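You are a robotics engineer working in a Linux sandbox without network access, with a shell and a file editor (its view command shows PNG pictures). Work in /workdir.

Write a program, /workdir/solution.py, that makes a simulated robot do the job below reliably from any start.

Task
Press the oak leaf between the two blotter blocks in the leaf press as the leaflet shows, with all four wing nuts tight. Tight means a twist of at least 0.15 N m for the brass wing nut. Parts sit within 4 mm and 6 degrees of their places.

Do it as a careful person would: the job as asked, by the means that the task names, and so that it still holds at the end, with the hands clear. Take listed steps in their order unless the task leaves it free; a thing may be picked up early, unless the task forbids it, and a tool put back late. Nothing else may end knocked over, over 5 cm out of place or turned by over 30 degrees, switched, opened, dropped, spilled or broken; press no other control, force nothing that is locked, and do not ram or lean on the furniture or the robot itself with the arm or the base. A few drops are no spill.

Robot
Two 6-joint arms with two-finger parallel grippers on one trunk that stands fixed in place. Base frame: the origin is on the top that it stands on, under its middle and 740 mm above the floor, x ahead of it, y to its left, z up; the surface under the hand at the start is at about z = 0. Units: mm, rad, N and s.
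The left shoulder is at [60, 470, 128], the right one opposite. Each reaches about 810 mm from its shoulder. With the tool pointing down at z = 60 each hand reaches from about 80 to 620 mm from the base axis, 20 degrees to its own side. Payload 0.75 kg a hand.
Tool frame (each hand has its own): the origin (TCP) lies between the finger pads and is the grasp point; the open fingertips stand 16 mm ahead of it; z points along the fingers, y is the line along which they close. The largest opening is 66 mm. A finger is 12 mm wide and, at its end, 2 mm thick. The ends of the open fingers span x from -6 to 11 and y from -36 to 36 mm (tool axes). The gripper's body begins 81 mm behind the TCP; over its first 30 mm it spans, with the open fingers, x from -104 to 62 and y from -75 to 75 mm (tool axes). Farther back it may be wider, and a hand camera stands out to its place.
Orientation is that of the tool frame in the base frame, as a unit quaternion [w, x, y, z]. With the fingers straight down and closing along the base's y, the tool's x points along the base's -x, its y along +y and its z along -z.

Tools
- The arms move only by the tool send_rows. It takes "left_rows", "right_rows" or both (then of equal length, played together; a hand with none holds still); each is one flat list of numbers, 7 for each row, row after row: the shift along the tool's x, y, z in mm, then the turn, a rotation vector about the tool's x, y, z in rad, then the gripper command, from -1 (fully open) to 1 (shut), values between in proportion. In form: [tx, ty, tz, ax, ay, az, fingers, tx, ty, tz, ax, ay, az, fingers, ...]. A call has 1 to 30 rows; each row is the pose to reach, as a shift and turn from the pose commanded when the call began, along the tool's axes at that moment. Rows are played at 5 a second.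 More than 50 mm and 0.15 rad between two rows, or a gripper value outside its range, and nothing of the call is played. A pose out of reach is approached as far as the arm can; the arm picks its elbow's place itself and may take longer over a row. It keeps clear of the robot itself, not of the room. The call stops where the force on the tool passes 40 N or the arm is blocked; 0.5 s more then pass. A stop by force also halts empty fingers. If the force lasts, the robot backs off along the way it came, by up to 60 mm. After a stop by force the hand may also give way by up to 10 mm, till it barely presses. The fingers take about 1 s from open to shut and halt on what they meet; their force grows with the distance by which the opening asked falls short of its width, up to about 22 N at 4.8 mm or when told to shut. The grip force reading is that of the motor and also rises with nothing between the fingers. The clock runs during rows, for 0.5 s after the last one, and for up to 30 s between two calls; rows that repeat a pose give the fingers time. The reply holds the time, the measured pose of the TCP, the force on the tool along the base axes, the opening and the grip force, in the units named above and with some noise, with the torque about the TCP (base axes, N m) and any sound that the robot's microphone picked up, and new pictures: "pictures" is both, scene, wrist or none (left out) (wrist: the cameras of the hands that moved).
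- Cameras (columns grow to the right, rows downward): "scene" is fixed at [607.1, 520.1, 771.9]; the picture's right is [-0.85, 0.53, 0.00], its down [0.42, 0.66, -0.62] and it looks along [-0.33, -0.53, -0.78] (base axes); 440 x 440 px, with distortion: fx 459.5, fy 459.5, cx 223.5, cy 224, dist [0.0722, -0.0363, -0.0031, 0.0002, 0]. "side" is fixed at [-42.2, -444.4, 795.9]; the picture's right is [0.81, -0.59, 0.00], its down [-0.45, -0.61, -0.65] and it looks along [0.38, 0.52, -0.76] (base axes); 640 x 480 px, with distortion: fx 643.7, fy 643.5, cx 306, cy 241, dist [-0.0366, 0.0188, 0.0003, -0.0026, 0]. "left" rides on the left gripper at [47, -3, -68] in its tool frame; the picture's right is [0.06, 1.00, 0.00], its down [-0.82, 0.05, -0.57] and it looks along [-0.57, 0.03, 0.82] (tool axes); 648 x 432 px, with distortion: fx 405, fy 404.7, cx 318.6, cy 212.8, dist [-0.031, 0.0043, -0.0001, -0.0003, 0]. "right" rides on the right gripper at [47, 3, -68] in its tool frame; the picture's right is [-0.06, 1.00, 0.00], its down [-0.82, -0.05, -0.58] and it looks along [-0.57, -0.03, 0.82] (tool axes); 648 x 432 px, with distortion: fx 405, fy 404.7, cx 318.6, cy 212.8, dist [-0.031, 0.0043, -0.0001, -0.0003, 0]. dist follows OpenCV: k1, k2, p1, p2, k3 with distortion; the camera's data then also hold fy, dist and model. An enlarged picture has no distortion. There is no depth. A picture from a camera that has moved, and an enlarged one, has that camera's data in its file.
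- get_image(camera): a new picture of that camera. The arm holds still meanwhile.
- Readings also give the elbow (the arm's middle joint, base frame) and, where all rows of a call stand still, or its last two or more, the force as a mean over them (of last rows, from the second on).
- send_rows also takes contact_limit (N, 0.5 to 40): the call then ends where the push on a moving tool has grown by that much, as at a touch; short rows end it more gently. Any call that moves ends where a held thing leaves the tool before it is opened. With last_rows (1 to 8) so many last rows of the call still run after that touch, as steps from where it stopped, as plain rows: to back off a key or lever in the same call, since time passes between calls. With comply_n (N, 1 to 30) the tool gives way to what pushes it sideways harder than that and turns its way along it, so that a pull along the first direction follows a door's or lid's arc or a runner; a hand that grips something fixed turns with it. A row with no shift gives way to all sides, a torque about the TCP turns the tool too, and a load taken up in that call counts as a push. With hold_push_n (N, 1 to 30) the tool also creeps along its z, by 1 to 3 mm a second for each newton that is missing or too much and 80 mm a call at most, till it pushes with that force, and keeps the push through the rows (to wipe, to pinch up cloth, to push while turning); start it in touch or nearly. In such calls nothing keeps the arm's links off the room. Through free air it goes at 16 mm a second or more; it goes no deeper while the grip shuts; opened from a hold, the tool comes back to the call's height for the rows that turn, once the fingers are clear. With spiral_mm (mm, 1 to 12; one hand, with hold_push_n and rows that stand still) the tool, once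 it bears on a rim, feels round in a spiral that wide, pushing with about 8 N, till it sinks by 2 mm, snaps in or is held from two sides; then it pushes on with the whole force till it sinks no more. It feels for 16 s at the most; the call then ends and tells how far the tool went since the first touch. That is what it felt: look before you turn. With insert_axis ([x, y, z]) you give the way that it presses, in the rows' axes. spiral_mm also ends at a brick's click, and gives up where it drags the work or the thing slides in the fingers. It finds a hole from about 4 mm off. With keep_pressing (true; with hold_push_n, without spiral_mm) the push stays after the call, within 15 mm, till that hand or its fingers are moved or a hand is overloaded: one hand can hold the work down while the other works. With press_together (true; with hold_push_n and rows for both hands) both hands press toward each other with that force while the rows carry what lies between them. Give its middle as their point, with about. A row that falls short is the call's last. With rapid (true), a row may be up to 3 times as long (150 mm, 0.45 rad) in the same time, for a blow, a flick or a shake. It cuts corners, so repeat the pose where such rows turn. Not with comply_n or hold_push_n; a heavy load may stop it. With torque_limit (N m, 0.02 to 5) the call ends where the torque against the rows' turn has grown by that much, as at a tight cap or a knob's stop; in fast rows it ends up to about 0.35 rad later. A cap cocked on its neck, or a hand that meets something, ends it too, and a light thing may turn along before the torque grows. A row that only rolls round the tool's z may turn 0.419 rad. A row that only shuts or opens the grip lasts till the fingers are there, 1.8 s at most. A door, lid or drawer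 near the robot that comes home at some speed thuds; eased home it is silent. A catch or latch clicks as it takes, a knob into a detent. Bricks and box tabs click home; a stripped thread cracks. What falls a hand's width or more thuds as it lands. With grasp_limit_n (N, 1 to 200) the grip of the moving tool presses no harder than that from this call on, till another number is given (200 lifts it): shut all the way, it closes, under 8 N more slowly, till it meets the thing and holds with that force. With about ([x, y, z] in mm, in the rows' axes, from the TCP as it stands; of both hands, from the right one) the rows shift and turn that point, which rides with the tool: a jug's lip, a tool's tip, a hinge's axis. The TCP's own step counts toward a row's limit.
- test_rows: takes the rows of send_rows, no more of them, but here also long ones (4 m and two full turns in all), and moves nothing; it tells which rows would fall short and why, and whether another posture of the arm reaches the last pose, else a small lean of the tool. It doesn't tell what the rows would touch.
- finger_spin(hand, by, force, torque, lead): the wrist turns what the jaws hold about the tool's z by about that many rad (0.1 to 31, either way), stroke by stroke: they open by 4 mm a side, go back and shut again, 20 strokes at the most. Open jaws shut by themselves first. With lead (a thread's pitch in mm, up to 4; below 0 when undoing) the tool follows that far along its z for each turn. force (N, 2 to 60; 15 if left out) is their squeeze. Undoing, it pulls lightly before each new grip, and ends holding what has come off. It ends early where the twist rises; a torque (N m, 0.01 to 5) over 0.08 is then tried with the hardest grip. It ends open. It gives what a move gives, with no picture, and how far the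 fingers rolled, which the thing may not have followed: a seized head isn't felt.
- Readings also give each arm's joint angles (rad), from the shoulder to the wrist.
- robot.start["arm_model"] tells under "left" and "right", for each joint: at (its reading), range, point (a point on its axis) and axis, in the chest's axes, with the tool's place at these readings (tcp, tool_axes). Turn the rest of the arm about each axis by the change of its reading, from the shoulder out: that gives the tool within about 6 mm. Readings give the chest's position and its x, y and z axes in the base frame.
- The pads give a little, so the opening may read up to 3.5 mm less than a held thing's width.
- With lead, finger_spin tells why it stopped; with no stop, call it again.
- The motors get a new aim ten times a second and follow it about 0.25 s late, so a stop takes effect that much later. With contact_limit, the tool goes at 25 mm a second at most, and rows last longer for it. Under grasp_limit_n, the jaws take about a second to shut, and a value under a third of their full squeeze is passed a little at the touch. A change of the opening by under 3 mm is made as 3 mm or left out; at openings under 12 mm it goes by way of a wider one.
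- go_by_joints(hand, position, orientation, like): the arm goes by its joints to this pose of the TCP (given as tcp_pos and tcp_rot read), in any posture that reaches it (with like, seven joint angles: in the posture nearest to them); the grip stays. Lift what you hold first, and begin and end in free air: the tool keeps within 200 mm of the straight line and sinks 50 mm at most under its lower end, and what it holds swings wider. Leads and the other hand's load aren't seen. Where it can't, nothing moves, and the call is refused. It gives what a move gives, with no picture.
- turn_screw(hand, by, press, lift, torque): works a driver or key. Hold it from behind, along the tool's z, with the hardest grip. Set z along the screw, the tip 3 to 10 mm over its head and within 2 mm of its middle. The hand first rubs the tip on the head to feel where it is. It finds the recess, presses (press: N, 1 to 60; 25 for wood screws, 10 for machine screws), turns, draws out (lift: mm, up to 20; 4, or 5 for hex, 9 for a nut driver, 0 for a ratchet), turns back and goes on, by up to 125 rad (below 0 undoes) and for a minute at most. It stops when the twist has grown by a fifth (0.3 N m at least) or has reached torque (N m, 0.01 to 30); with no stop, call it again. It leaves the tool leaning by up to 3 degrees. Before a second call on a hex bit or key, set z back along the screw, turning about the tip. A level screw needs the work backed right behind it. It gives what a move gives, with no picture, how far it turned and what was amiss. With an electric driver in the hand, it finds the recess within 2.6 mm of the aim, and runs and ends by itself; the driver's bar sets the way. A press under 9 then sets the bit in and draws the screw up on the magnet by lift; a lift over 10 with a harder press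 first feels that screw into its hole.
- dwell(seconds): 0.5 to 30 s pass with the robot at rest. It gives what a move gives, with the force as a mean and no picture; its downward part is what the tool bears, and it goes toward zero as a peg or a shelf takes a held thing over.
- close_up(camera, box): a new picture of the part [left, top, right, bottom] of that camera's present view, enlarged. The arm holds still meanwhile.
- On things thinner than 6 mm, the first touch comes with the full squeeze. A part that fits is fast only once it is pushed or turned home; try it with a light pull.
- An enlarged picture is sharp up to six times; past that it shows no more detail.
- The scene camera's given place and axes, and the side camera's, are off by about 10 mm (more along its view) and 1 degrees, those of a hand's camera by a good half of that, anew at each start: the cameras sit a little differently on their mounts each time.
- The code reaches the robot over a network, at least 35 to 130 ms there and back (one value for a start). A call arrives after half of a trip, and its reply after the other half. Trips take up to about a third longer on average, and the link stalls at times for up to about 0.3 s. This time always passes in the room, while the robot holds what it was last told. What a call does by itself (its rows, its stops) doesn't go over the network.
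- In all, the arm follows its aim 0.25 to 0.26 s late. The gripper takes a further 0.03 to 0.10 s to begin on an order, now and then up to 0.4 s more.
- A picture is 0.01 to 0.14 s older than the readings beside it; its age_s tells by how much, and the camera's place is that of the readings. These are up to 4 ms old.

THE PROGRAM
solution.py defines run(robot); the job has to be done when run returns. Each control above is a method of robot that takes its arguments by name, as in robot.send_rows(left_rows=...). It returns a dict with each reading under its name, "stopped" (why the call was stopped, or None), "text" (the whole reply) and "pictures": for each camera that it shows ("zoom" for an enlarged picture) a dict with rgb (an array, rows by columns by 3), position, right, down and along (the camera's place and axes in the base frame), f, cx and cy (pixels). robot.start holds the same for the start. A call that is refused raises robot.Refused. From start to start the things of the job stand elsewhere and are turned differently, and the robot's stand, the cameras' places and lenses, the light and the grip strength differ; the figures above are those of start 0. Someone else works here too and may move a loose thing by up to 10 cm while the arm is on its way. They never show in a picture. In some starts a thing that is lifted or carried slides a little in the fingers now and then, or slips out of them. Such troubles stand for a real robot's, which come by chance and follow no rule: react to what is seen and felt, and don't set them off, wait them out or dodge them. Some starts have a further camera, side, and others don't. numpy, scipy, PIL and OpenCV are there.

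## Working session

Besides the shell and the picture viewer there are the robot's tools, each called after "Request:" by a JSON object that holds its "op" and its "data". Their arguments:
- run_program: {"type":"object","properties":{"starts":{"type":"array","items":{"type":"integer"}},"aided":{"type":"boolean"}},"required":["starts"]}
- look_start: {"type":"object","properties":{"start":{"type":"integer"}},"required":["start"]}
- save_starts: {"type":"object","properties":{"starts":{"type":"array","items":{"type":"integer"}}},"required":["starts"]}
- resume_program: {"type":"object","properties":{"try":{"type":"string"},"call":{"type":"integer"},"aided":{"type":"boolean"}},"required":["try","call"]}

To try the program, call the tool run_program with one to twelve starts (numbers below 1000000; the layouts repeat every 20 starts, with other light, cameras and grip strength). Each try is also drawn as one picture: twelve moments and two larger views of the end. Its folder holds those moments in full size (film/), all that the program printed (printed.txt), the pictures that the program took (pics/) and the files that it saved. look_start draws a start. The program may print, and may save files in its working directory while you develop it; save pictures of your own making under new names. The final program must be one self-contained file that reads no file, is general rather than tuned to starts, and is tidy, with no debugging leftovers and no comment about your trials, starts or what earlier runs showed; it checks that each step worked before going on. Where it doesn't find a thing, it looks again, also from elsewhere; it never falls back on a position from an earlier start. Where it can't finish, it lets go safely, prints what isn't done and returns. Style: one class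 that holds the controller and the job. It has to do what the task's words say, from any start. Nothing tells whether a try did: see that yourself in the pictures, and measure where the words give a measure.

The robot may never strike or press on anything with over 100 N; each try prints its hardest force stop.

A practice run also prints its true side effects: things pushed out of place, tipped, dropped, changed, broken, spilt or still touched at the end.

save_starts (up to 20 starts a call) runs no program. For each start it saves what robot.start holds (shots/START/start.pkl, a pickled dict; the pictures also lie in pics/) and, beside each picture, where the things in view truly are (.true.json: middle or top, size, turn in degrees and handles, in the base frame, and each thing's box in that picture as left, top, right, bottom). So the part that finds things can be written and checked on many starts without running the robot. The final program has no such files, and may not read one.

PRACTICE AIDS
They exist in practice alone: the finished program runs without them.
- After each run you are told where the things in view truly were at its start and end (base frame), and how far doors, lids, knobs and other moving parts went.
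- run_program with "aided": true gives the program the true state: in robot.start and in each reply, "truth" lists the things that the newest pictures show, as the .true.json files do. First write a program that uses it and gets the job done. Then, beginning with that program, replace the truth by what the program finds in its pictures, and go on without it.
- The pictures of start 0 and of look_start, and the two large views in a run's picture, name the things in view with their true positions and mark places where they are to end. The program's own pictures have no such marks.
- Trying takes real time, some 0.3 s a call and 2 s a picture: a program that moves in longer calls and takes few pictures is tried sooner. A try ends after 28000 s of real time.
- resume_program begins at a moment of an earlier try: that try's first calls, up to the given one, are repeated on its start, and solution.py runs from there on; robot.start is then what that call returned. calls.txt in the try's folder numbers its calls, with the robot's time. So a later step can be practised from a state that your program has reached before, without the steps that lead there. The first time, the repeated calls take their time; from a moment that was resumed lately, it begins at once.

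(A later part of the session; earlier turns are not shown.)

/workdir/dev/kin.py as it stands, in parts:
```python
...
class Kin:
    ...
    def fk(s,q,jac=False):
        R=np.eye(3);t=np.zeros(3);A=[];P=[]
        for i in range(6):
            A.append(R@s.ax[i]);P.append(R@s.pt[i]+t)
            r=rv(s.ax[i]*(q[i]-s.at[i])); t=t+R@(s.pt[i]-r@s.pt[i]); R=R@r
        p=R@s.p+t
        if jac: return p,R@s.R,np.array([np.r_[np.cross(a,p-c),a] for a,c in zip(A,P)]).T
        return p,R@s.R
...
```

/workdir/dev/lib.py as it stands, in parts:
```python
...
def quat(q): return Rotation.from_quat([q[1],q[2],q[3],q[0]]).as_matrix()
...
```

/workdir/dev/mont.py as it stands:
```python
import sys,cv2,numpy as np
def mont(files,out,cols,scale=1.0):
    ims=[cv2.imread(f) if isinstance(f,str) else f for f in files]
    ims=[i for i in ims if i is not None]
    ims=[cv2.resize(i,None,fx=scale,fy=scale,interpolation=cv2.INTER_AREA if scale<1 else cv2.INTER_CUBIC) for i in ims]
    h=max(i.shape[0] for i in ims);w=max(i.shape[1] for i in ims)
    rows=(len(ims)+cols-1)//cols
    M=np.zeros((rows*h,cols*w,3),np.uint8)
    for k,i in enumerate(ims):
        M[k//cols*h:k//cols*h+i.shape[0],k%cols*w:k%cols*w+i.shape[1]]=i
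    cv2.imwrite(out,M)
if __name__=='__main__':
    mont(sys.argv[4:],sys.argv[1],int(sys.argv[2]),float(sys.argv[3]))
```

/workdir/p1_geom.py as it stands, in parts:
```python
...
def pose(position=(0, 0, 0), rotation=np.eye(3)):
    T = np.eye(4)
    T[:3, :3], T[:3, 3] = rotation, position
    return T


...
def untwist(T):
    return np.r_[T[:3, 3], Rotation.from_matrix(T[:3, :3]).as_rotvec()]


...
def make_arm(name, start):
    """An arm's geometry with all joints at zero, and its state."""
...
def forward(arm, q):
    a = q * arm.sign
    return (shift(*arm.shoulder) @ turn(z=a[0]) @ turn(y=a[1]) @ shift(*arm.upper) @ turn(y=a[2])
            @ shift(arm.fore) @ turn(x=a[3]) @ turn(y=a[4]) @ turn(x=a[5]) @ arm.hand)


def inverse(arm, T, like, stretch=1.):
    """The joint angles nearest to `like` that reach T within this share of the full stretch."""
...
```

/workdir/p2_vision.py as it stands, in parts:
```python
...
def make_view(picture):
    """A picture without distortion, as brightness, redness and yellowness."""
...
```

View /workdir/dev/m1.png

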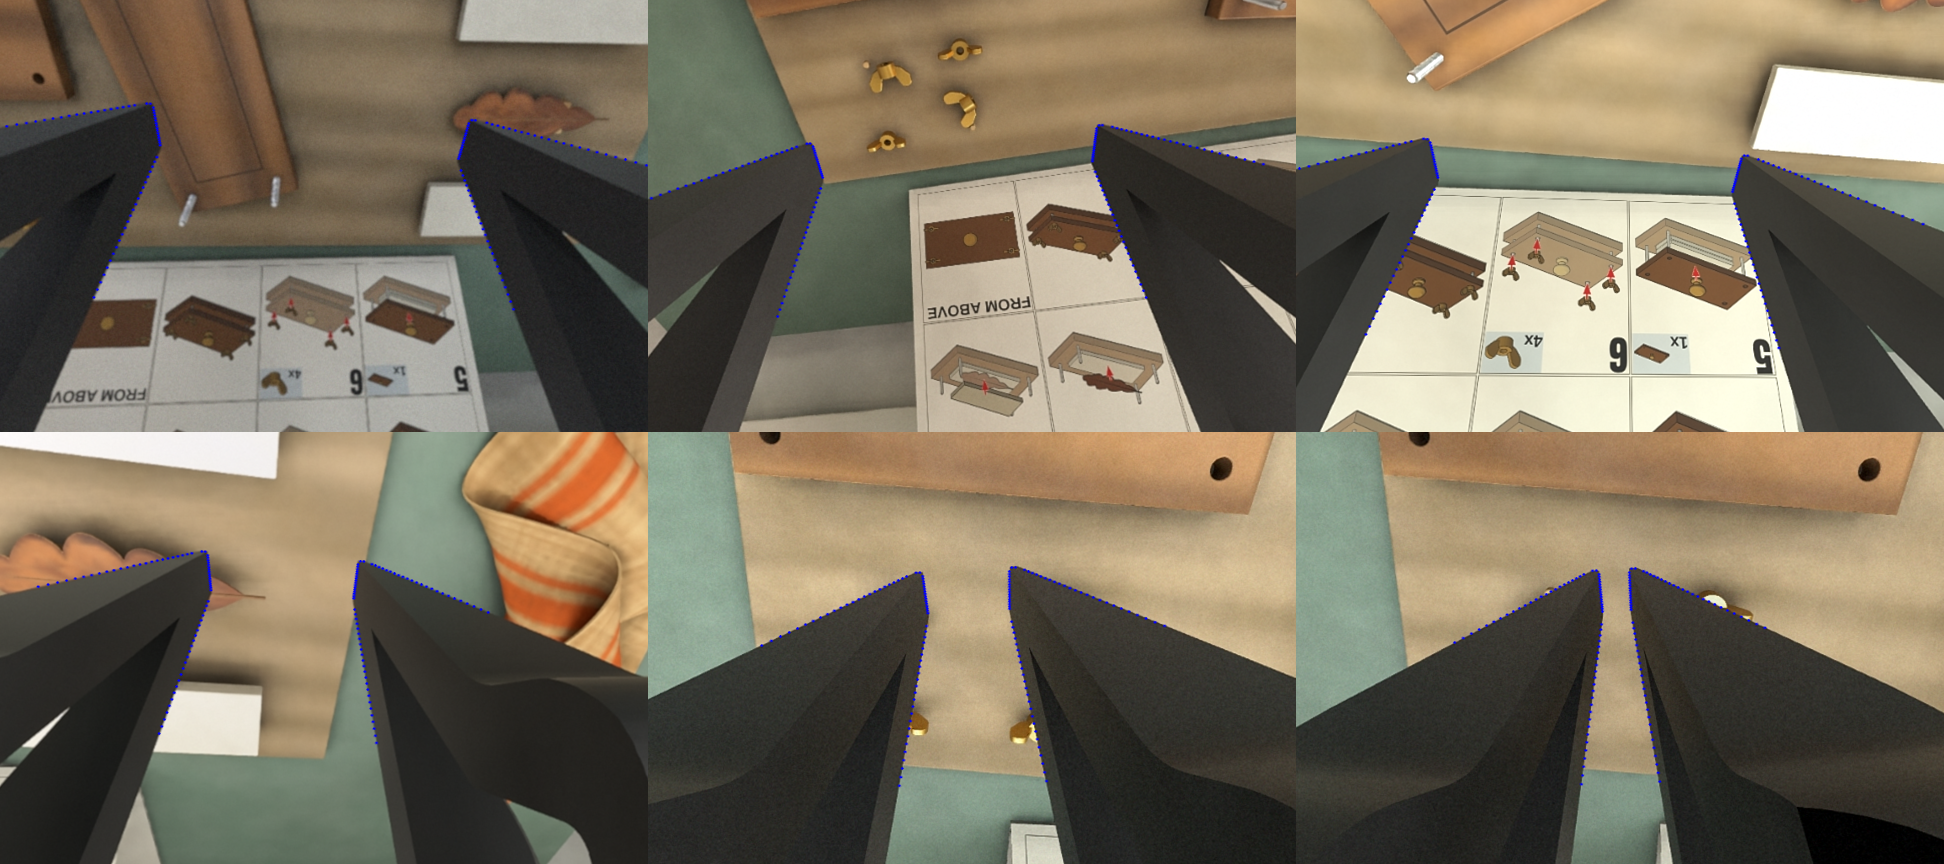

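```bash
cd /workdir && ls -la . dev runs && cat p1_geom.py
```

```text
.:
total 56
drwxr-xr-x  7 agent agent 4096 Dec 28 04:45 .
drwxr-xr-x 22 root  root  4096 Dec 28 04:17 ..
drwxr-xr-x  2 agent agent 4096 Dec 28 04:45 dev
-rw-r--r--  1 agent agent 4502 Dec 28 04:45 p1_geom.py
-rw-r--r--  1 agent agent 9999 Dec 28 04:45 p2_vision.py
drwxr-xr-x  2 agent agent 4096 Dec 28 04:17 pics
drwxr-xr-x  9 agent agent 4096 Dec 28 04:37 runs
drwxr-xr-x 22 agent agent 4096 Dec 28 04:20 shots
-rw-r--r--  1 agent agent 3092 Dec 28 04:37 solution.py
drwxr-xr-x  3 agent agent 4096 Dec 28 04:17 start0

dev:
total 290628
drwxr-xr-x 2 agent agent      4096 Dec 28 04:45 .
drwxr-xr-x 7 agent agent      4096 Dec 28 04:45 ..
-rw-r--r-- 1 agent agent       626 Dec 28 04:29 an1.py
-rw-r--r-- 1 agent agent      1203 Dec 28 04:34 an2.py
-rw-r--r-- 1 agent agent      1769 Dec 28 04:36 an3.py
-rw-r--r-- 1 agent agent      1471 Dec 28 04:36 an4.py
-rw-r--r-- 1 agent agent      3171 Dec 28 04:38 an5.py
-rw-r--r-- 1 agent agent      1129 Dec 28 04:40 an6.py
-rw-r--r-- 1 agent agent      1867 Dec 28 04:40 an7.py
-rw-r--r-- 1 agent agent      2307 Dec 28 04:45 an8.py
-rw-r--r-- 1 agent agent      1790 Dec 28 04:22 base0.py
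-rw-r--r-- 1 agent agent 292889989 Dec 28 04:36 basefits.pkl
-rw-r--r-- 1 agent agent      1180 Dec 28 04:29 kin.py
-rw-r--r-- 1 agent agent       825 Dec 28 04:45 lib.py
-rw-r--r-- 1 agent agent   2219076 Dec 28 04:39 m1.png
-rw-r--r-- 1 agent agent   2422886 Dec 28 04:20 m2.png
-rw-r--r-- 1 agent agent       658 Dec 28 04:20 mont.py
-rw-r--r-- 1 agent agent      5738 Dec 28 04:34 vis0.py

runs:
total 36
drwxr-xr-x 9 agent agent 4096 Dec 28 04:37 .
drwxr-xr-x 7 agent agent 4096 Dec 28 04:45 ..
drwxr-xr-x 4 agent agent 4096 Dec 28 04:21 002_start6
drwxr-xr-x 4 agent agent 4096 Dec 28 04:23 003_start6
drwxr-xr-x 4 agent agent 4096 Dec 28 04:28 004_start3
drwxr-xr-x 4 agent agent 4096 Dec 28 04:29 004_start6
drwxr-xr-x 4 agent agent 4096 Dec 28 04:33 005_start11
drwxr-xr-x 4 agent agent 4096 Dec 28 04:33 005_start6
drwxr-xr-x 4 agent agent 4096 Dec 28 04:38 006_start11
"""Press the oak leaf between two blotters in the leaf press and tighten its four wing nuts.

All poses are 4 x 4 matrices in the base frame, in mm and rad. The readings of the arms are off
by degrees, so the program first calibrates each arm and its camera on the press base. Every
part is then located by fitting its edges to pictures of the hand cameras.
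"""
from types import SimpleNamespace

import cv2
import numpy as np
from numpy.linalg import inv, norm
from scipy.optimize import least_squares
from scipy.spatial.transform import Rotation

# ---------------------------------------------------------------------------------- poses


def pose(position=(0, 0, 0), rotation=np.eye(3)):
    T = np.eye(4)
    T[:3, :3], T[:3, 3] = rotation, position
    return T


def shift(x=0., y=0., z=0.):
    return pose((x, y, z))


def turn(x=0., y=0., z=0.):
    return pose(rotation=cv2.Rodrigues(np.array([x, y, z], float))[0])


def twist(six):
    """The pose with this shift and rotation vector."""
    return shift(*six[:3]) @ turn(*six[3:])


def untwist(T):
    return np.r_[T[:3, 3], Rotation.from_matrix(T[:3, :3]).as_rotvec()]


def level(x, y, z, yaw):
    return shift(x, y, z) @ turn(z=yaw)


def yaw_of(T):
    return np.arctan2(T[1, 0] - T[0, 1], T[0, 0] + T[1, 1])


def tilt_of(T):
    return np.arccos(np.clip(T[2, 2], -1, 1))


def wrap(angle, period=2 * np.pi):
    return (angle + period / 2) % period - period / 2


def apply(T, points):
    return np.asarray(points, float) @ T[:3, :3].T + T[:3, 3]


DOWN = turn(y=np.pi)  # fingers down, the camera looking along x

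# ----------------------------------------------------------------------------- kinematics

JOINTS = [0, 1, 3, 4, 5, 6]  # the entries of a reading that are real joints


def make_arm(name, start):
    """An arm's geometry with all joints at zero, and its state."""
    model = start["arm_model"][name]
    at, points, axes, limits = (np.array(model[key], float)[JOINTS]
                                for key in ("at", "point", "axis", "range"))
    T, home_points, signs = shift(*start["chest position"]), [], []
    for angle, point, axis, along in zip(at, points, axes, (2, 1, 1, 0, 1, 0)):
        home_points.append(apply(T, point))
        signs.append(np.sign((T[:3, :3] @ axis)[along]))
        T = T @ shift(*point) @ turn(*-angle * axis / norm(axis)) @ shift(*-point)
    tool = T @ pose(model["tcp"], np.transpose(model["tool_axes"]))
    _, shoulder, elbow, _, wrist, _ = home_points
    return SimpleNamespace(
        name=name, side=np.sign(shoulder[1]), sign=np.array(signs), limits=limits.T,
        shoulder=shoulder, upper=(elbow - shoulder) * [1, 0, 1], fore=norm(wrist - elbow),
        hand=pose((norm(tool[:3, 3] - wrist), 0, 0), tool[:3, :3].round()),
        q=at, offset=np.zeros(6), slack=np.zeros(6), grip=-1., gap=66.)


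def forward(arm, q):
    a = q * arm.sign
    return (shift(*arm.shoulder) @ turn(z=a[0]) @ turn(y=a[1]) @ shift(*arm.upper) @ turn(y=a[2])
            @ shift(arm.fore) @ turn(x=a[3]) @ turn(y=a[4]) @ turn(x=a[5]) @ arm.hand)


def inverse(arm, T, like, stretch=1.):
    """The joint angles nearest to `like` that reach T within this share of the full stretch."""
    wrist = T @ inv(arm.hand)
    d = wrist[:3, 3] - arm.shoulder
    span, upper = norm(d), norm(arm.upper)
    if not 150 < span < stretch * (upper + arm.fore):
        return None
    rise = np.arctan2(d[2], norm(d[:2]))
    upper_rise = rise + np.arccos((span**2 + upper**2 - arm.fore**2) / (2 * span * upper))
    fore_rise = rise - np.arccos((span**2 + arm.fore**2 - upper**2) / (2 * span * arm.fore))
    heading, lean = np.arctan2(d[1], d[0]), np.arctan2(arm.upper[2], arm.upper[0]) - upper_rise
    W = turn(y=fore_rise) @ turn(z=-heading) @ wrist
    options = []
    for s in (1, -1):
        q = arm.sign * [heading, lean, -fore_rise - lean, np.arctan2(s * W[1, 0], -s * W[2, 0]),
                        s * np.arccos(np.clip(W[0, 0], -1, 1)), np.arctan2(s * W[0, 1], s * W[0, 2])]
        if abs(q[3]) < 2.2:
            options.append(q)
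    return min(options, key=lambda q: norm((q - like)[3:5]))


def droop(arm, q):
    """How far each joint rests from its command: the middle and half the width of the dead band."""
    a = q * arm.sign
    lever = (apply(turn(y=a[1]), arm.upper)[0] + arm.fore * np.cos(a[1] + a[2]) - 450) / 100
    return (np.array([0, -17.5 - 4.5 * lever, -8.5, 0, 0, 0]) / 1000,
            np.array([2.2, 11.8 + 2.6 * lever, 6.2, 2.4, 2.6, 2.2]) / 1000)
```

```bash
cd /workdir && cat p2_vision.py && cat dev/lib.py && cat dev/an8.py && cat dev/base0.py && cat dev/kin.py
```

```text
# --------------------------------------------------------------------------------- vision
# A model maps the camera's place, in the part's frame, to groups of edge samples. A sample is a
# point and its tangent. A group also says what its edges look like: a "step" towards the inside,
# "any" step or a dark "line", in which mix of brightness, redness and yellowness, and how strong.


def make_view(picture):
    """A picture without distortion, as brightness, redness and yellowness."""
    K = np.array([[picture["f"], 0, picture["cx"]],
                  [0, picture.get("fy", picture["f"]), picture["cy"]], [0, 0, 1]])
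    rgb = picture["rgb"]
    if "dist" in picture:
        maps = cv2.initUndistortRectifyMap(K, np.array(picture["dist"], float), None, K,
                                           rgb.shape[1::-1], cv2.CV_32FC1)
        rgb = cv2.remap(rgb, *maps, cv2.INTER_CUBIC, borderMode=cv2.BORDER_REPLICATE)
    axes = np.transpose([picture["right"], picture["down"], picture["along"]])
    log = np.log(cv2.GaussianBlur(rgb.astype(np.float32), (0, 0), .7) + 10)
    return SimpleNamespace(
        K=K, T=pose(picture["position"], Rotation.from_matrix(axes).as_matrix()), rgb=rgb,
        tones=np.dstack([log.mean(2), log[..., 0] - log[..., 1], log[..., 1] - log[..., 2]]),
        free=np.ones(rgb.shape[:2], np.uint8))


def project(view, points):
    seen = apply(inv(view.T), points)
    return seen[..., :2] / np.maximum(seen[..., 2:], 1) * np.diag(view.K)[:2] + view.K[:2, 2]


def on_plane(view, pixel, z):
    """Where the ray of this pixel comes down to the height z."""
    ray = view.T[:3, :3] @ inv(view.K) @ [*pixel, 1]
    return view.T[:3, 3] + ray * (z - view.T[2, 3]) / ray[2]


def sample(image, pixels):
    return cv2.remap(image, pixels.astype(np.float32), None, cv2.INTER_LINEAR,
                     borderMode=cv2.BORDER_REPLICATE)


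def visible(view, pixels):
    return cv2.remap(view.free, pixels.astype(np.float32), None, cv2.INTER_NEAREST) > 0


def hide(view, points, margin=3):
    """Mark what the convex hull of these points covers as unusable."""
    hull = cv2.convexHull(project(view, points).clip(-5000, 5000).round().astype(np.int32))
    cv2.fillConvexPoly(view.free, hull, 0)
    cv2.polylines(view.free, [hull], True, 0, 2 * margin)


def along(corners, step, closed=True):
    """Edge samples along a polygon."""
    corners = np.asarray(corners, float)
    corners = np.vstack([corners, corners[:1]]) if closed else corners
    sides = np.diff(corners, axis=0)
    lengths = norm(sides, axis=1) + 1e-9
    ends = np.cumsum(lengths)
    count = max(1, round(ends[-1] / step))
    s = (np.arange(count) + .5) * ends[-1] / count
    k = np.searchsorted(ends, s)
    tangents = sides[k] / lengths[k, None]
    return np.hstack([corners[k + 1] - (ends[k] - s)[:, None] * tangents, tangents])


def rectangle(a, b, z=0.):
    return np.array([[a, b, z], [-a, b, z], [-a, -b, z], [a, -b, z]], float)


def circle(radius, z, centre=(0, 0), count=20):
    angles = np.arange(count) * 2 * np.pi / count
    return np.c_[centre[0] + radius * np.cos(angles), centre[1] + radius * np.sin(angles),
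                 np.full(count, z)]


def silhouette(solids, eye, step):
    """Edge samples around a union of convex solids, each given by its corners."""
    ahead = np.vstack(solids).mean(0) - eye
    ahead /= norm(ahead)
    right = np.cross(ahead, np.eye(3)[np.argmin(abs(ahead))])
    axes = np.array([right, np.cross(ahead, right), ahead * norm(right)]).T

    def flatten(points):
        seen = (points - eye) @ axes
        return 1000 * seen[:, :2] / seen[:, 2:]

    rims = [solid[cv2.convexHull(flatten(solid).astype(np.float32), clockwise=True,
                                 returnPoints=False)[:, 0]] for solid in solids]
    edges = []
    for rim in rims:
        samples = along(rim, step)
        for other in rims:
            if other is not rim:
                corners = flatten(other)
                sides = np.roll(corners, -1, 0) - corners
                d = flatten(samples[:, :3])[:, None] - corners
                outside = (sides[:, 0] * d[..., 1] - sides[:, 1] * d[..., 0]) / norm(sides, axis=1)
                samples = samples[outside.max(1) > 1]
        edges.append(samples)
    return np.vstack(edges)


def find_edges(view, T, model, reach):
    """Rows of a model point, the pixel where its edge shows, the edge's normal and a weight."""
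    found = []
    steps = np.arange(-reach - 3, reach + 4.)
    for samples, kind, mix, strength in model(apply(inv(T), view.T[:3, 3])):
        if not len(samples):
            continue
        pixels = project(view, apply(T, samples[:, :3]))
        tangents = project(view, apply(T, samples[:, :3] + .1 * samples[:, 3:])) - pixels
        tangents /= norm(tangents, axis=1, keepdims=True) + 1e-12
        normals = tangents[:, ::-1] * [1, -1]
        grid = pixels[:, None] + steps[:, None] * normals[:, None]
        tones = sum(sample(view.tones, grid + k * tangents[:, None]) for k in (-1, 0, 1)) / 3 * mix
        if kind == "line":
            score = ((tones[:, 6:] + tones[:, :-6]) / 2 - tones[:, 3:-3]).sum(2)
        else:
            rise = tones[:, 4:-2] - tones[:, 2:-4]
            score = rise.sum(2) if kind == "step" else norm(rise, axis=2)
        free = visible(view, grid)
        free = free[:, 1:-5] & free[:, 5:-1]
        peak = (score[:, 1:-1] >= score[:, 2:]) & (score[:, 1:-1] >= score[:, :-2]) & free[:, 1:-1]
        rating = np.where(peak, score[:, 1:-1], 0) * np.exp(-.5 * (steps[4:-4] / reach)**2)
        i, j = np.arange(len(samples)), 1 + rating.argmax(1)
        before, best, after = score[i, j - 1], score[i, j], score[i, j + 1]
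        offset = steps[3 + j] + np.clip((before - after) / 2
                                        / np.minimum(before - 2 * best + after, -1e-9), -.5, .5)
        weight = np.clip(best / strength - .3, 0, 1) * peak[i, j - 1]
        rows = np.c_[samples[:, :3], pixels + offset[:, None] * normals, normals, weight]
        found.append(rows[free[:, reach]])
    return np.vstack(found)


def fit(views, model, guess, spread, reaches=(16, 10, 6, 4, 3, 3), begin=None):
    """Fit a model's edges to the views. `spread` is how unsure the guess is, along its axes."""
    T, prior = guess if begin is None else begin, 1 / np.square(spread)
    for reach in reaches:
        edges = [find_edges(view, T, model, reach) for view in views]

        def misses(T):
            return np.concatenate([((project(view, apply(T, rows[:, :3])) - rows[:, 3:5])
                                    * rows[:, 5:7]).sum(1) for view, rows in zip(views, edges)])

        strength = np.concatenate([rows[:, 7] for rows in edges])
        miss, step, away = misses(T), np.zeros(6), untwist(inv(guess) @ T)
        J = np.transpose([(misses(T @ twist(d)) - miss) / d.sum()
                          for d in np.diag([1e-2] * 3 + [1e-4] * 3)])
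        for scale in np.maximum(reach / np.array([1.5, 3, 5, 5]), .6):
            weight = strength / (1 + ((miss + J @ step) / scale)**2)**2 / scale**2
            information = (J.T * weight) @ J
            step = -np.linalg.solve(information + np.diag(prior), J.T @ (weight * miss) + prior * away)
        T = T @ twist(step)
    support = strength[abs(misses(T)) < 1.3].sum()
    return SimpleNamespace(T=T, support=support, share=support / max(len(miss), 1),
                           information=information)


def candidates(view, model, z, count, period=np.pi):
    """The level poses at the height z at which the model's edges show best."""
    cell = 1.5
    X, Y = np.meshgrid(np.arange(60, 560, cell), np.arange(-480, 500, cell))
    pixels = project(view, np.dstack([X, Y, np.full_like(X, z)]))
    free = cv2.erode(visible(view, pixels).astype(np.uint8), np.ones((5, 5))) > 0
    free &= norm(np.dstack([X, Y]) - view.T[:2, 3], axis=2) < 2.2 * (view.T[2, 3] - z)
    if not free.any():
        return []
    crop = np.ix_(free.any(1), free.any(0))
    X, Y, free = X[crop], Y[crop], free[crop]
    tones = cv2.GaussianBlur(sample(view.tones, pixels[crop]), (0, 0), .7)
    angles, pad = np.arange(24) * np.pi / 12, 45
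    groups = []
    for samples, kind, mix, strength in model(np.array([0, 0, 1e4])):
        samples = samples[abs(samples[:, 2]) < 10]
        dy, dx = np.gradient(tones * np.float32(mix), axis=(0, 1))
        maps = []
        for c, s in zip(np.cos(angles, dtype=np.float32), np.sin(angles, dtype=np.float32)):
            rise, cross = c * dx + s * dy, c * dy - s * dx
            if kind == "line":
                gy, gx = np.gradient(rise.sum(2))
                score = 6 * (c * gx + s * gy) - 4 * abs(c * gy - s * gx)
            elif kind == "step":
                score = 2 * (rise.sum(2) - abs(cross.sum(2)))
            else:
                score = 2 * (norm(rise, axis=2) - norm(cross, axis=2))
            score = cv2.dilate(np.clip(score / strength, 0, 1) * free, np.ones((4, 4)))
            score = cv2.GaussianBlur(np.where(free, score, .3).astype(np.float32), (0, 0), 1.5)
            maps.append(np.pad(score[::2, ::2], pad, constant_values=.3))
        groups.append((samples, maps))
    yaws = np.arange(0, period, np.pi / 36)
    rows, columns = X[::2, ::2].shape
    votes = np.zeros((len(yaws), rows, columns), np.float32)
    for vote, yaw in zip(votes, yaws):
        for samples, maps in groups:
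            places = (apply(turn(z=yaw), samples[:, :3]) / (2 * cell)).round().astype(int) + pad
            bins = ((np.arctan2(samples[:, 3], -samples[:, 4]) + yaw) / angles[1]).round()
            for (i, j, _), k in zip(places, bins.astype(int) % 24):
                vote += maps[k][j:j + rows, i:i + columns]
    best = []
    for _ in range(count):
        k, j, i = np.unravel_index(votes.argmax(), votes.shape)
        best.append(level(X[2 * j, 2 * i], Y[2 * j, 2 * i], z, yaws[k]))
        votes[abs(wrap(yaws - yaws[k], period)) < .3, max(j - 6, 0):j + 7, max(i - 6, 0):i + 7] = 0
    return best

import sys,pickle,json,glob,os; sys.path.insert(0,'/workdir/dev')
from mont import mont
for f in sorted(glob.glob('/workdir/p[0-9]_*.py')): exec(compile(open(f).read(),f,'exec'))
np.set_printoptions(precision=2,suppress=True,linewidth=180)
def quat(q): return Rotation.from_quat([q[1],q[2],q[3],q[0]]).as_matrix()
def draw(v,items,info=None,scale=1):
    im=cv2.resize(v.rgb[:,:,::-1].copy(),None,fx=scale,fy=scale,interpolation=cv2.INTER_CUBIC)
    for (T,model),col in zip(items,[(255,0,0),(0,0,255),(0,160,0),(255,0,255)]*9):
      for E,*_ in model(apply(inv(T),v.T[:3,3])):
        if len(E):
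            for u in project(v,apply(T,E[:,:3])).clip(-999,9999): cv2.circle(im,tuple(np.round(((u+.5)*scale-.5)*16).astype(int)),12,col,-1,cv2.LINE_AA,4)
    if info: cv2.putText(im,info,(5,20),0,.6,(0,0,255),2)
    return im
exec(open('/workdir/dev/lib.py').read())
# calibrated views for run 005
D=pickle.load(open('dev/basefits.pkl','rb')); out={}
for run,(bx,by,yaw),st in (('005_start6',(245,-1,31),6),('005_start11',(277,-8,1),11)):
  s=pickle.load(open(f'shots/{st}/start.pkl','rb')); s['arm_model']=pickle.load(open(f'runs/{run}/am.pkl','rb')); B=level(bx,by,30,np.radians(yaw))
  L=pickle.load(open(f'runs/{run}/log.pkl','rb'))
  for hand in('left','right'):
    arm=make_arm(hand,s); M=inv(forward(arm,arm.q))@make_view(s['pictures'][hand]).T
    obs=[];dq=[]
    for r,e,v,T,sc in D:
        if r!=run or e['cam']!=hand: continue
        q0=np.array(e['read'][hand+'_joint angles'])[JOINTS]; q=inverse(arm,v['T']@inv(M),q0); dq.append(q-q0); obs.append((q,inv(v['T'])@T))
    print(run,hand,arm.sign,arm.upper,arm.fore,arm.hand[0,3],'dq mrad',np.mean(dq,0)*1e3,np.std(dq,0)*1e3)
    pri=np.array([.03,.008,.008,.05,.05,.05]+[7]*3+[.01]*3+[.4,.4,.5,1e-4,1e-4,.007])
    def res(x): return np.r_[np.ravel([untwist(inv(B@twist(x[12:]))@forward(arm,q+x[:6])@M@twist(x[6:12])@CT)/[.3,.3,.4,.002,.002,.0015] for q,CT in obs]),x/pri]
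    x=least_squares(res,np.zeros(18),x_scale=pri).x
    for e in L:
        if e['cam']==hand:
            v=make_view(e['pic']); q=inverse(arm,v.T@inv(M),np.array(e['read'][hand+'_joint angles'])[JOINTS]); v.tool=forward(arm,q+x[:6]); v.T=v.tool@M@twist(x[6:12]); out[st,e['name']]=v
pickle.dump(out,open('dev/views005.pkl','wb'))
def rectify(v,T,ext,s):  # plane z=0 of T
    X,Y=np.meshgrid(np.arange(ext[0],ext[1],1/s),np.arange(ext[3],ext[2],-1/s))
    im=sample(v.rgb,project(v,apply(T,np.dstack([X,Y,0*X]))))[:,:,::-1].copy()
    g=5 if s>8 else 10
    for x in range(ext[0],ext[1],g): cv2.line(im,(int((x-ext[0])*s),0),(int((x-ext[0])*s),9999),(255,0,0) if x else (0,0,255),1)
    for y in range(ext[2],ext[3],g): cv2.line(im,(0,int((ext[3]-y)*s)),(9999,int((ext[3]-y)*s)),(255,0,0) if y else (0,0,255),1)
    return im
N=level(328,-212,9,np.radians(-93)); P=level(221,-247,33,np.radians(-93))
mont([rectify(out[11,'nut_o1_z0'],N@turn(x=np.pi/2),(-25,25,-10,30),12),rectify(out[11,'nut_top_z0'],N@shift(z=10),(-25,25,-20,20),12),rectify(out[11,'plate_o2_z0'],P@turn(x=np.pi/2),(-25,25,-5,35),12),
 rectify(out[6,'leaf_top'],level(300,225,23,-np.pi/2),(-80,70,-40,40),4)],'dev/m1.png',2)
import numpy as np, cv2, pickle, time
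from scipy.spatial.transform import Rotation as Rot
np.set_printoptions(precision=2,suppress=True,linewidth=160)
def quat(q): return Rot.from_quat([q[1],q[2],q[3],q[0]]).as_matrix()
def rv(v): return Rot.from_rotvec(v).as_matrix()
def vec(R): return Rot.from_matrix(R).as_rotvec()
DOWN=np.diag([-1.,1,-1])
def down(yaw,pitch=0): return rv([0,0,np.radians(yaw)])@DOWN@rv([0,np.radians(pitch),0])
class H:
    def __init__(s,robot):
        s.r=robot; s.last=dict(robot.start); s.grip={'left':-1,'right':-1}; s.log=[]
    def upd(s,r):
        s.last.update(r); return r
    def pose(s,h): return np.array(s.last[h+'_tcp_pos']),quat(s.last[h+'_tcp_rot'])
    def rel(s,h,d,w=(0,0,0),step=30,astep=.12,hold=0,**k):
        d=np.array(d,float);w=np.array(w,float)
        n=int(max(1,np.ceil(np.linalg.norm(d)/step),np.ceil(np.linalg.norm(w)/astep)))
        rows=[]
        for i in list(range(1,n+1))+[n]*hold: rows+=list(d*i/n)+list(w*i/n)+[s.grip[h]]
        return s.upd(s.r.send_rows(**{h+'_rows':[float(x) for x in rows]},**k))
    def go(s,h,p,R,it=2,**k):
        for i in range(it):
            p0,R0=s.pose(h)
            s.rel(h,R0.T@(p-p0),vec(R0.T@R),**k)
            p0,R0=s.pose(h)
            print('  go',h,i,'err',p0-p,np.degrees(vec(R0@R.T)),'F',s.last[h+'_force'],s.last['stopped'])
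    def shot(s,cam,name,box=None):
        r=s.r.get_image(camera=cam) if box is None else s.r.close_up(camera=cam,box=box)
        p=r['pictures'][cam if box is None else 'zoom']
        s.log.append(dict(name=name,cam=cam,pic=p,read={k:v for k,v in s.last.items() if k not in('pictures','arm_model')},truth=r.get('truth')))
        cv2.imwrite(name+'.png',p['rgb'][:,:,::-1])
        return p
    def save(s): pickle.dump(s.log,open('log.pkl','wb'))
import numpy as np
from scipy.spatial.transform import Rotation as Rot
def quat(q): return Rot.from_quat([q[1],q[2],q[3],q[0]]).as_matrix()
def rv(v): return Rot.from_rotvec(v).as_matrix()
def vec(R): return Rot.from_matrix(R).as_rotvec()
J6=[0,1,3,4,5,6]
class Kin:
    def __init__(s,m,chest=(0,0,128.)):
        s.at=np.array(m['at'])[J6]; s.pt=np.array(m['point'])[J6]+chest; s.ax=np.array(m['axis'])[J6]; s.ax/=np.linalg.norm(s.ax,axis=1)[:,None]
        s.p=np.array(m['tcp'])+chest; s.R=Rot.from_matrix(np.array(m['tool_axes']).T).as_matrix()
    def fk(s,q,jac=False):
        R=np.eye(3);t=np.zeros(3);A=[];P=[]
        for i in range(6):
            A.append(R@s.ax[i]);P.append(R@s.pt[i]+t)
            r=rv(s.ax[i]*(q[i]-s.at[i])); t=t+R@(s.pt[i]-r@s.pt[i]); R=R@r
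        p=R@s.p+t
        if jac: return p,R@s.R,np.array([np.r_[np.cross(a,p-c),a] for a,c in zip(A,P)]).T
        return p,R@s.R
    def ik(s,p,R,q):
        q=np.array(q,float)
        for i in range(30):
            p0,R0,J=s.fk(q,True); e=np.r_[p-p0,vec(R@R0.T)]
            dq=np.linalg.solve(J,e); q+=dq*min(1,.4/max(1e-9,abs(dq).max()))
            if abs(dq).max()<1e-7: break
        return q
```

```bash
cd /workdir && cat > dev/t1.py <<'E'
exec(open('/workdir/dev/lib.py').read())
from kin import Kin
for run,st in (('005_start6',6),('005_start11',11)):
  am=pickle.load(open(f'runs/{run}/am.pkl','rb')); s=pickle.load(open(f'shots/{st}/start.pkl','rb'))
  for hand in ('left','right'):
    print(run,hand,am[hand]['at'],s['arm_model'][hand]['at'],s[hand+'_joint angles'])
    s2=dict(s); s2['arm_model']=am
    arm=make_arm(hand,s2); K=Kin(am[hand],np.array(s['chest position']))
    print(arm.shoulder,arm.upper,arm.fore,arm.sign,arm.hand,arm.limits)
    q=arm.q+np.array([.3,.1,-.2,.3,.2,.5])
    p,R=K.fk(q); T=forward(arm,q); print(T[:3,3]-p,abs(T[:3,:3]-R).max(),inverse(arm,T,q)-q)
    arm=make_arm(hand,s); print(untwist(inv(forward(arm,arm.q))@make_view(s['pictures'][hand]).T), untwist(inv(pose(s[hand+'_tcp_pos'],quat(s[hand+'_tcp_rot'])))@make_view(s['pictures'][hand]).T))
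print(s['arm_model']['left'])
E
python3 dev/t1.py; ls runs/005_start6/pics | head; cat runs/005_start6/pics/000_left.json
```

```text
005_start6 left [1.10148, 0.60493, 0.0, 0.68731, 0.00035, 1.86768, 1.09589] [1.10148, 0.60493, 0.0, 0.68731, 0.00035, 1.86768, 1.09589] [1.101, 0.606, 0.0, 0.688, 0.0, 1.868, 1.096]
[ 60.1 470.1 128.1] [ 59.58  -0.   300.02] 299.9645979065381 [-1.  1.  1.  1.  1.  1.] [[  1.     0.    -0.   199.73]
 [ -0.     1.     0.     0.  ]
 [  0.     0.     1.     0.  ]
 [  0.     0.     0.     1.  ]] [[-3.05 -1.82  0.03 -3.05 -1.83 -3.05]
 [ 3.05  1.22  3.11  3.05  2.2   3.05]]
[  46.34  345.15 -172.16] 1.0928085089712152 [ 0.  0. -0.  0.  0.  0.]
[-380.08 -235.74  -74.15   -1.68    0.11    0.46] [ 45.73  -2.37 -68.68  -0.49  -0.46   1.46]
005_start6 right [0.5058, -0.07156, 0.0, 1.66103, 0.00419, 1.56765, 0.50265] [0.5058, -0.07156, 0.0, 1.66103, 0.00419, 1.56765, 0.50265] [0.506, -0.072, 0.0, 1.662, 0.003, 1.567, 0.503]
[  60.1 -469.9  128.1] [ 59.56   0.   300.01] 299.99534998302164 [1. 1. 1. 1. 1. 1.] [[  1.    -0.    -0.   199.73]
 [  0.     1.    -0.     0.  ]
 [  0.    -0.     1.     0.  ]
 [  0.     0.     0.     1.  ]] [[-3.05 -1.82  0.03 -3.05 -1.83 -3.05]
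 [ 3.05  1.22  3.11  3.05  2.2   3.05]]
000_left.json
000_left.png
000_right.json
000_right.png
000_scene.json
000_scene.png
000_side.json
000_side.png
006_right.json
006_right.png
{"position": [242.9, 16.9, 292.8], "right": [-0.0548, 0.9984, 0.0151], "down": [0.8211, 0.0364, 0.5696], "along": [0.5681, 0.0437, -0.8217], "f": 405.0, "cx": 318.6, "cy": 212.8, "fy": 404.7, "dist": [-0.031, 0.0043, -0.0001, -0.0003, 0], "model": "radial", "age_s": 0.031}Traceback (most recent call last):
  File "/workdir/dev/t1.py", line 11, in <module>
    p,R=K.fk(q); T=forward(arm,q); print(T[:3,3]-p,abs(T[:3,:3]-R).max(),inverse(arm,T,q)-q)
                                                                         ~~~~~~~~~~~~~~~~^~
TypeError: unsupported operand type(s) for -: 'NoneType' and 'float'
```

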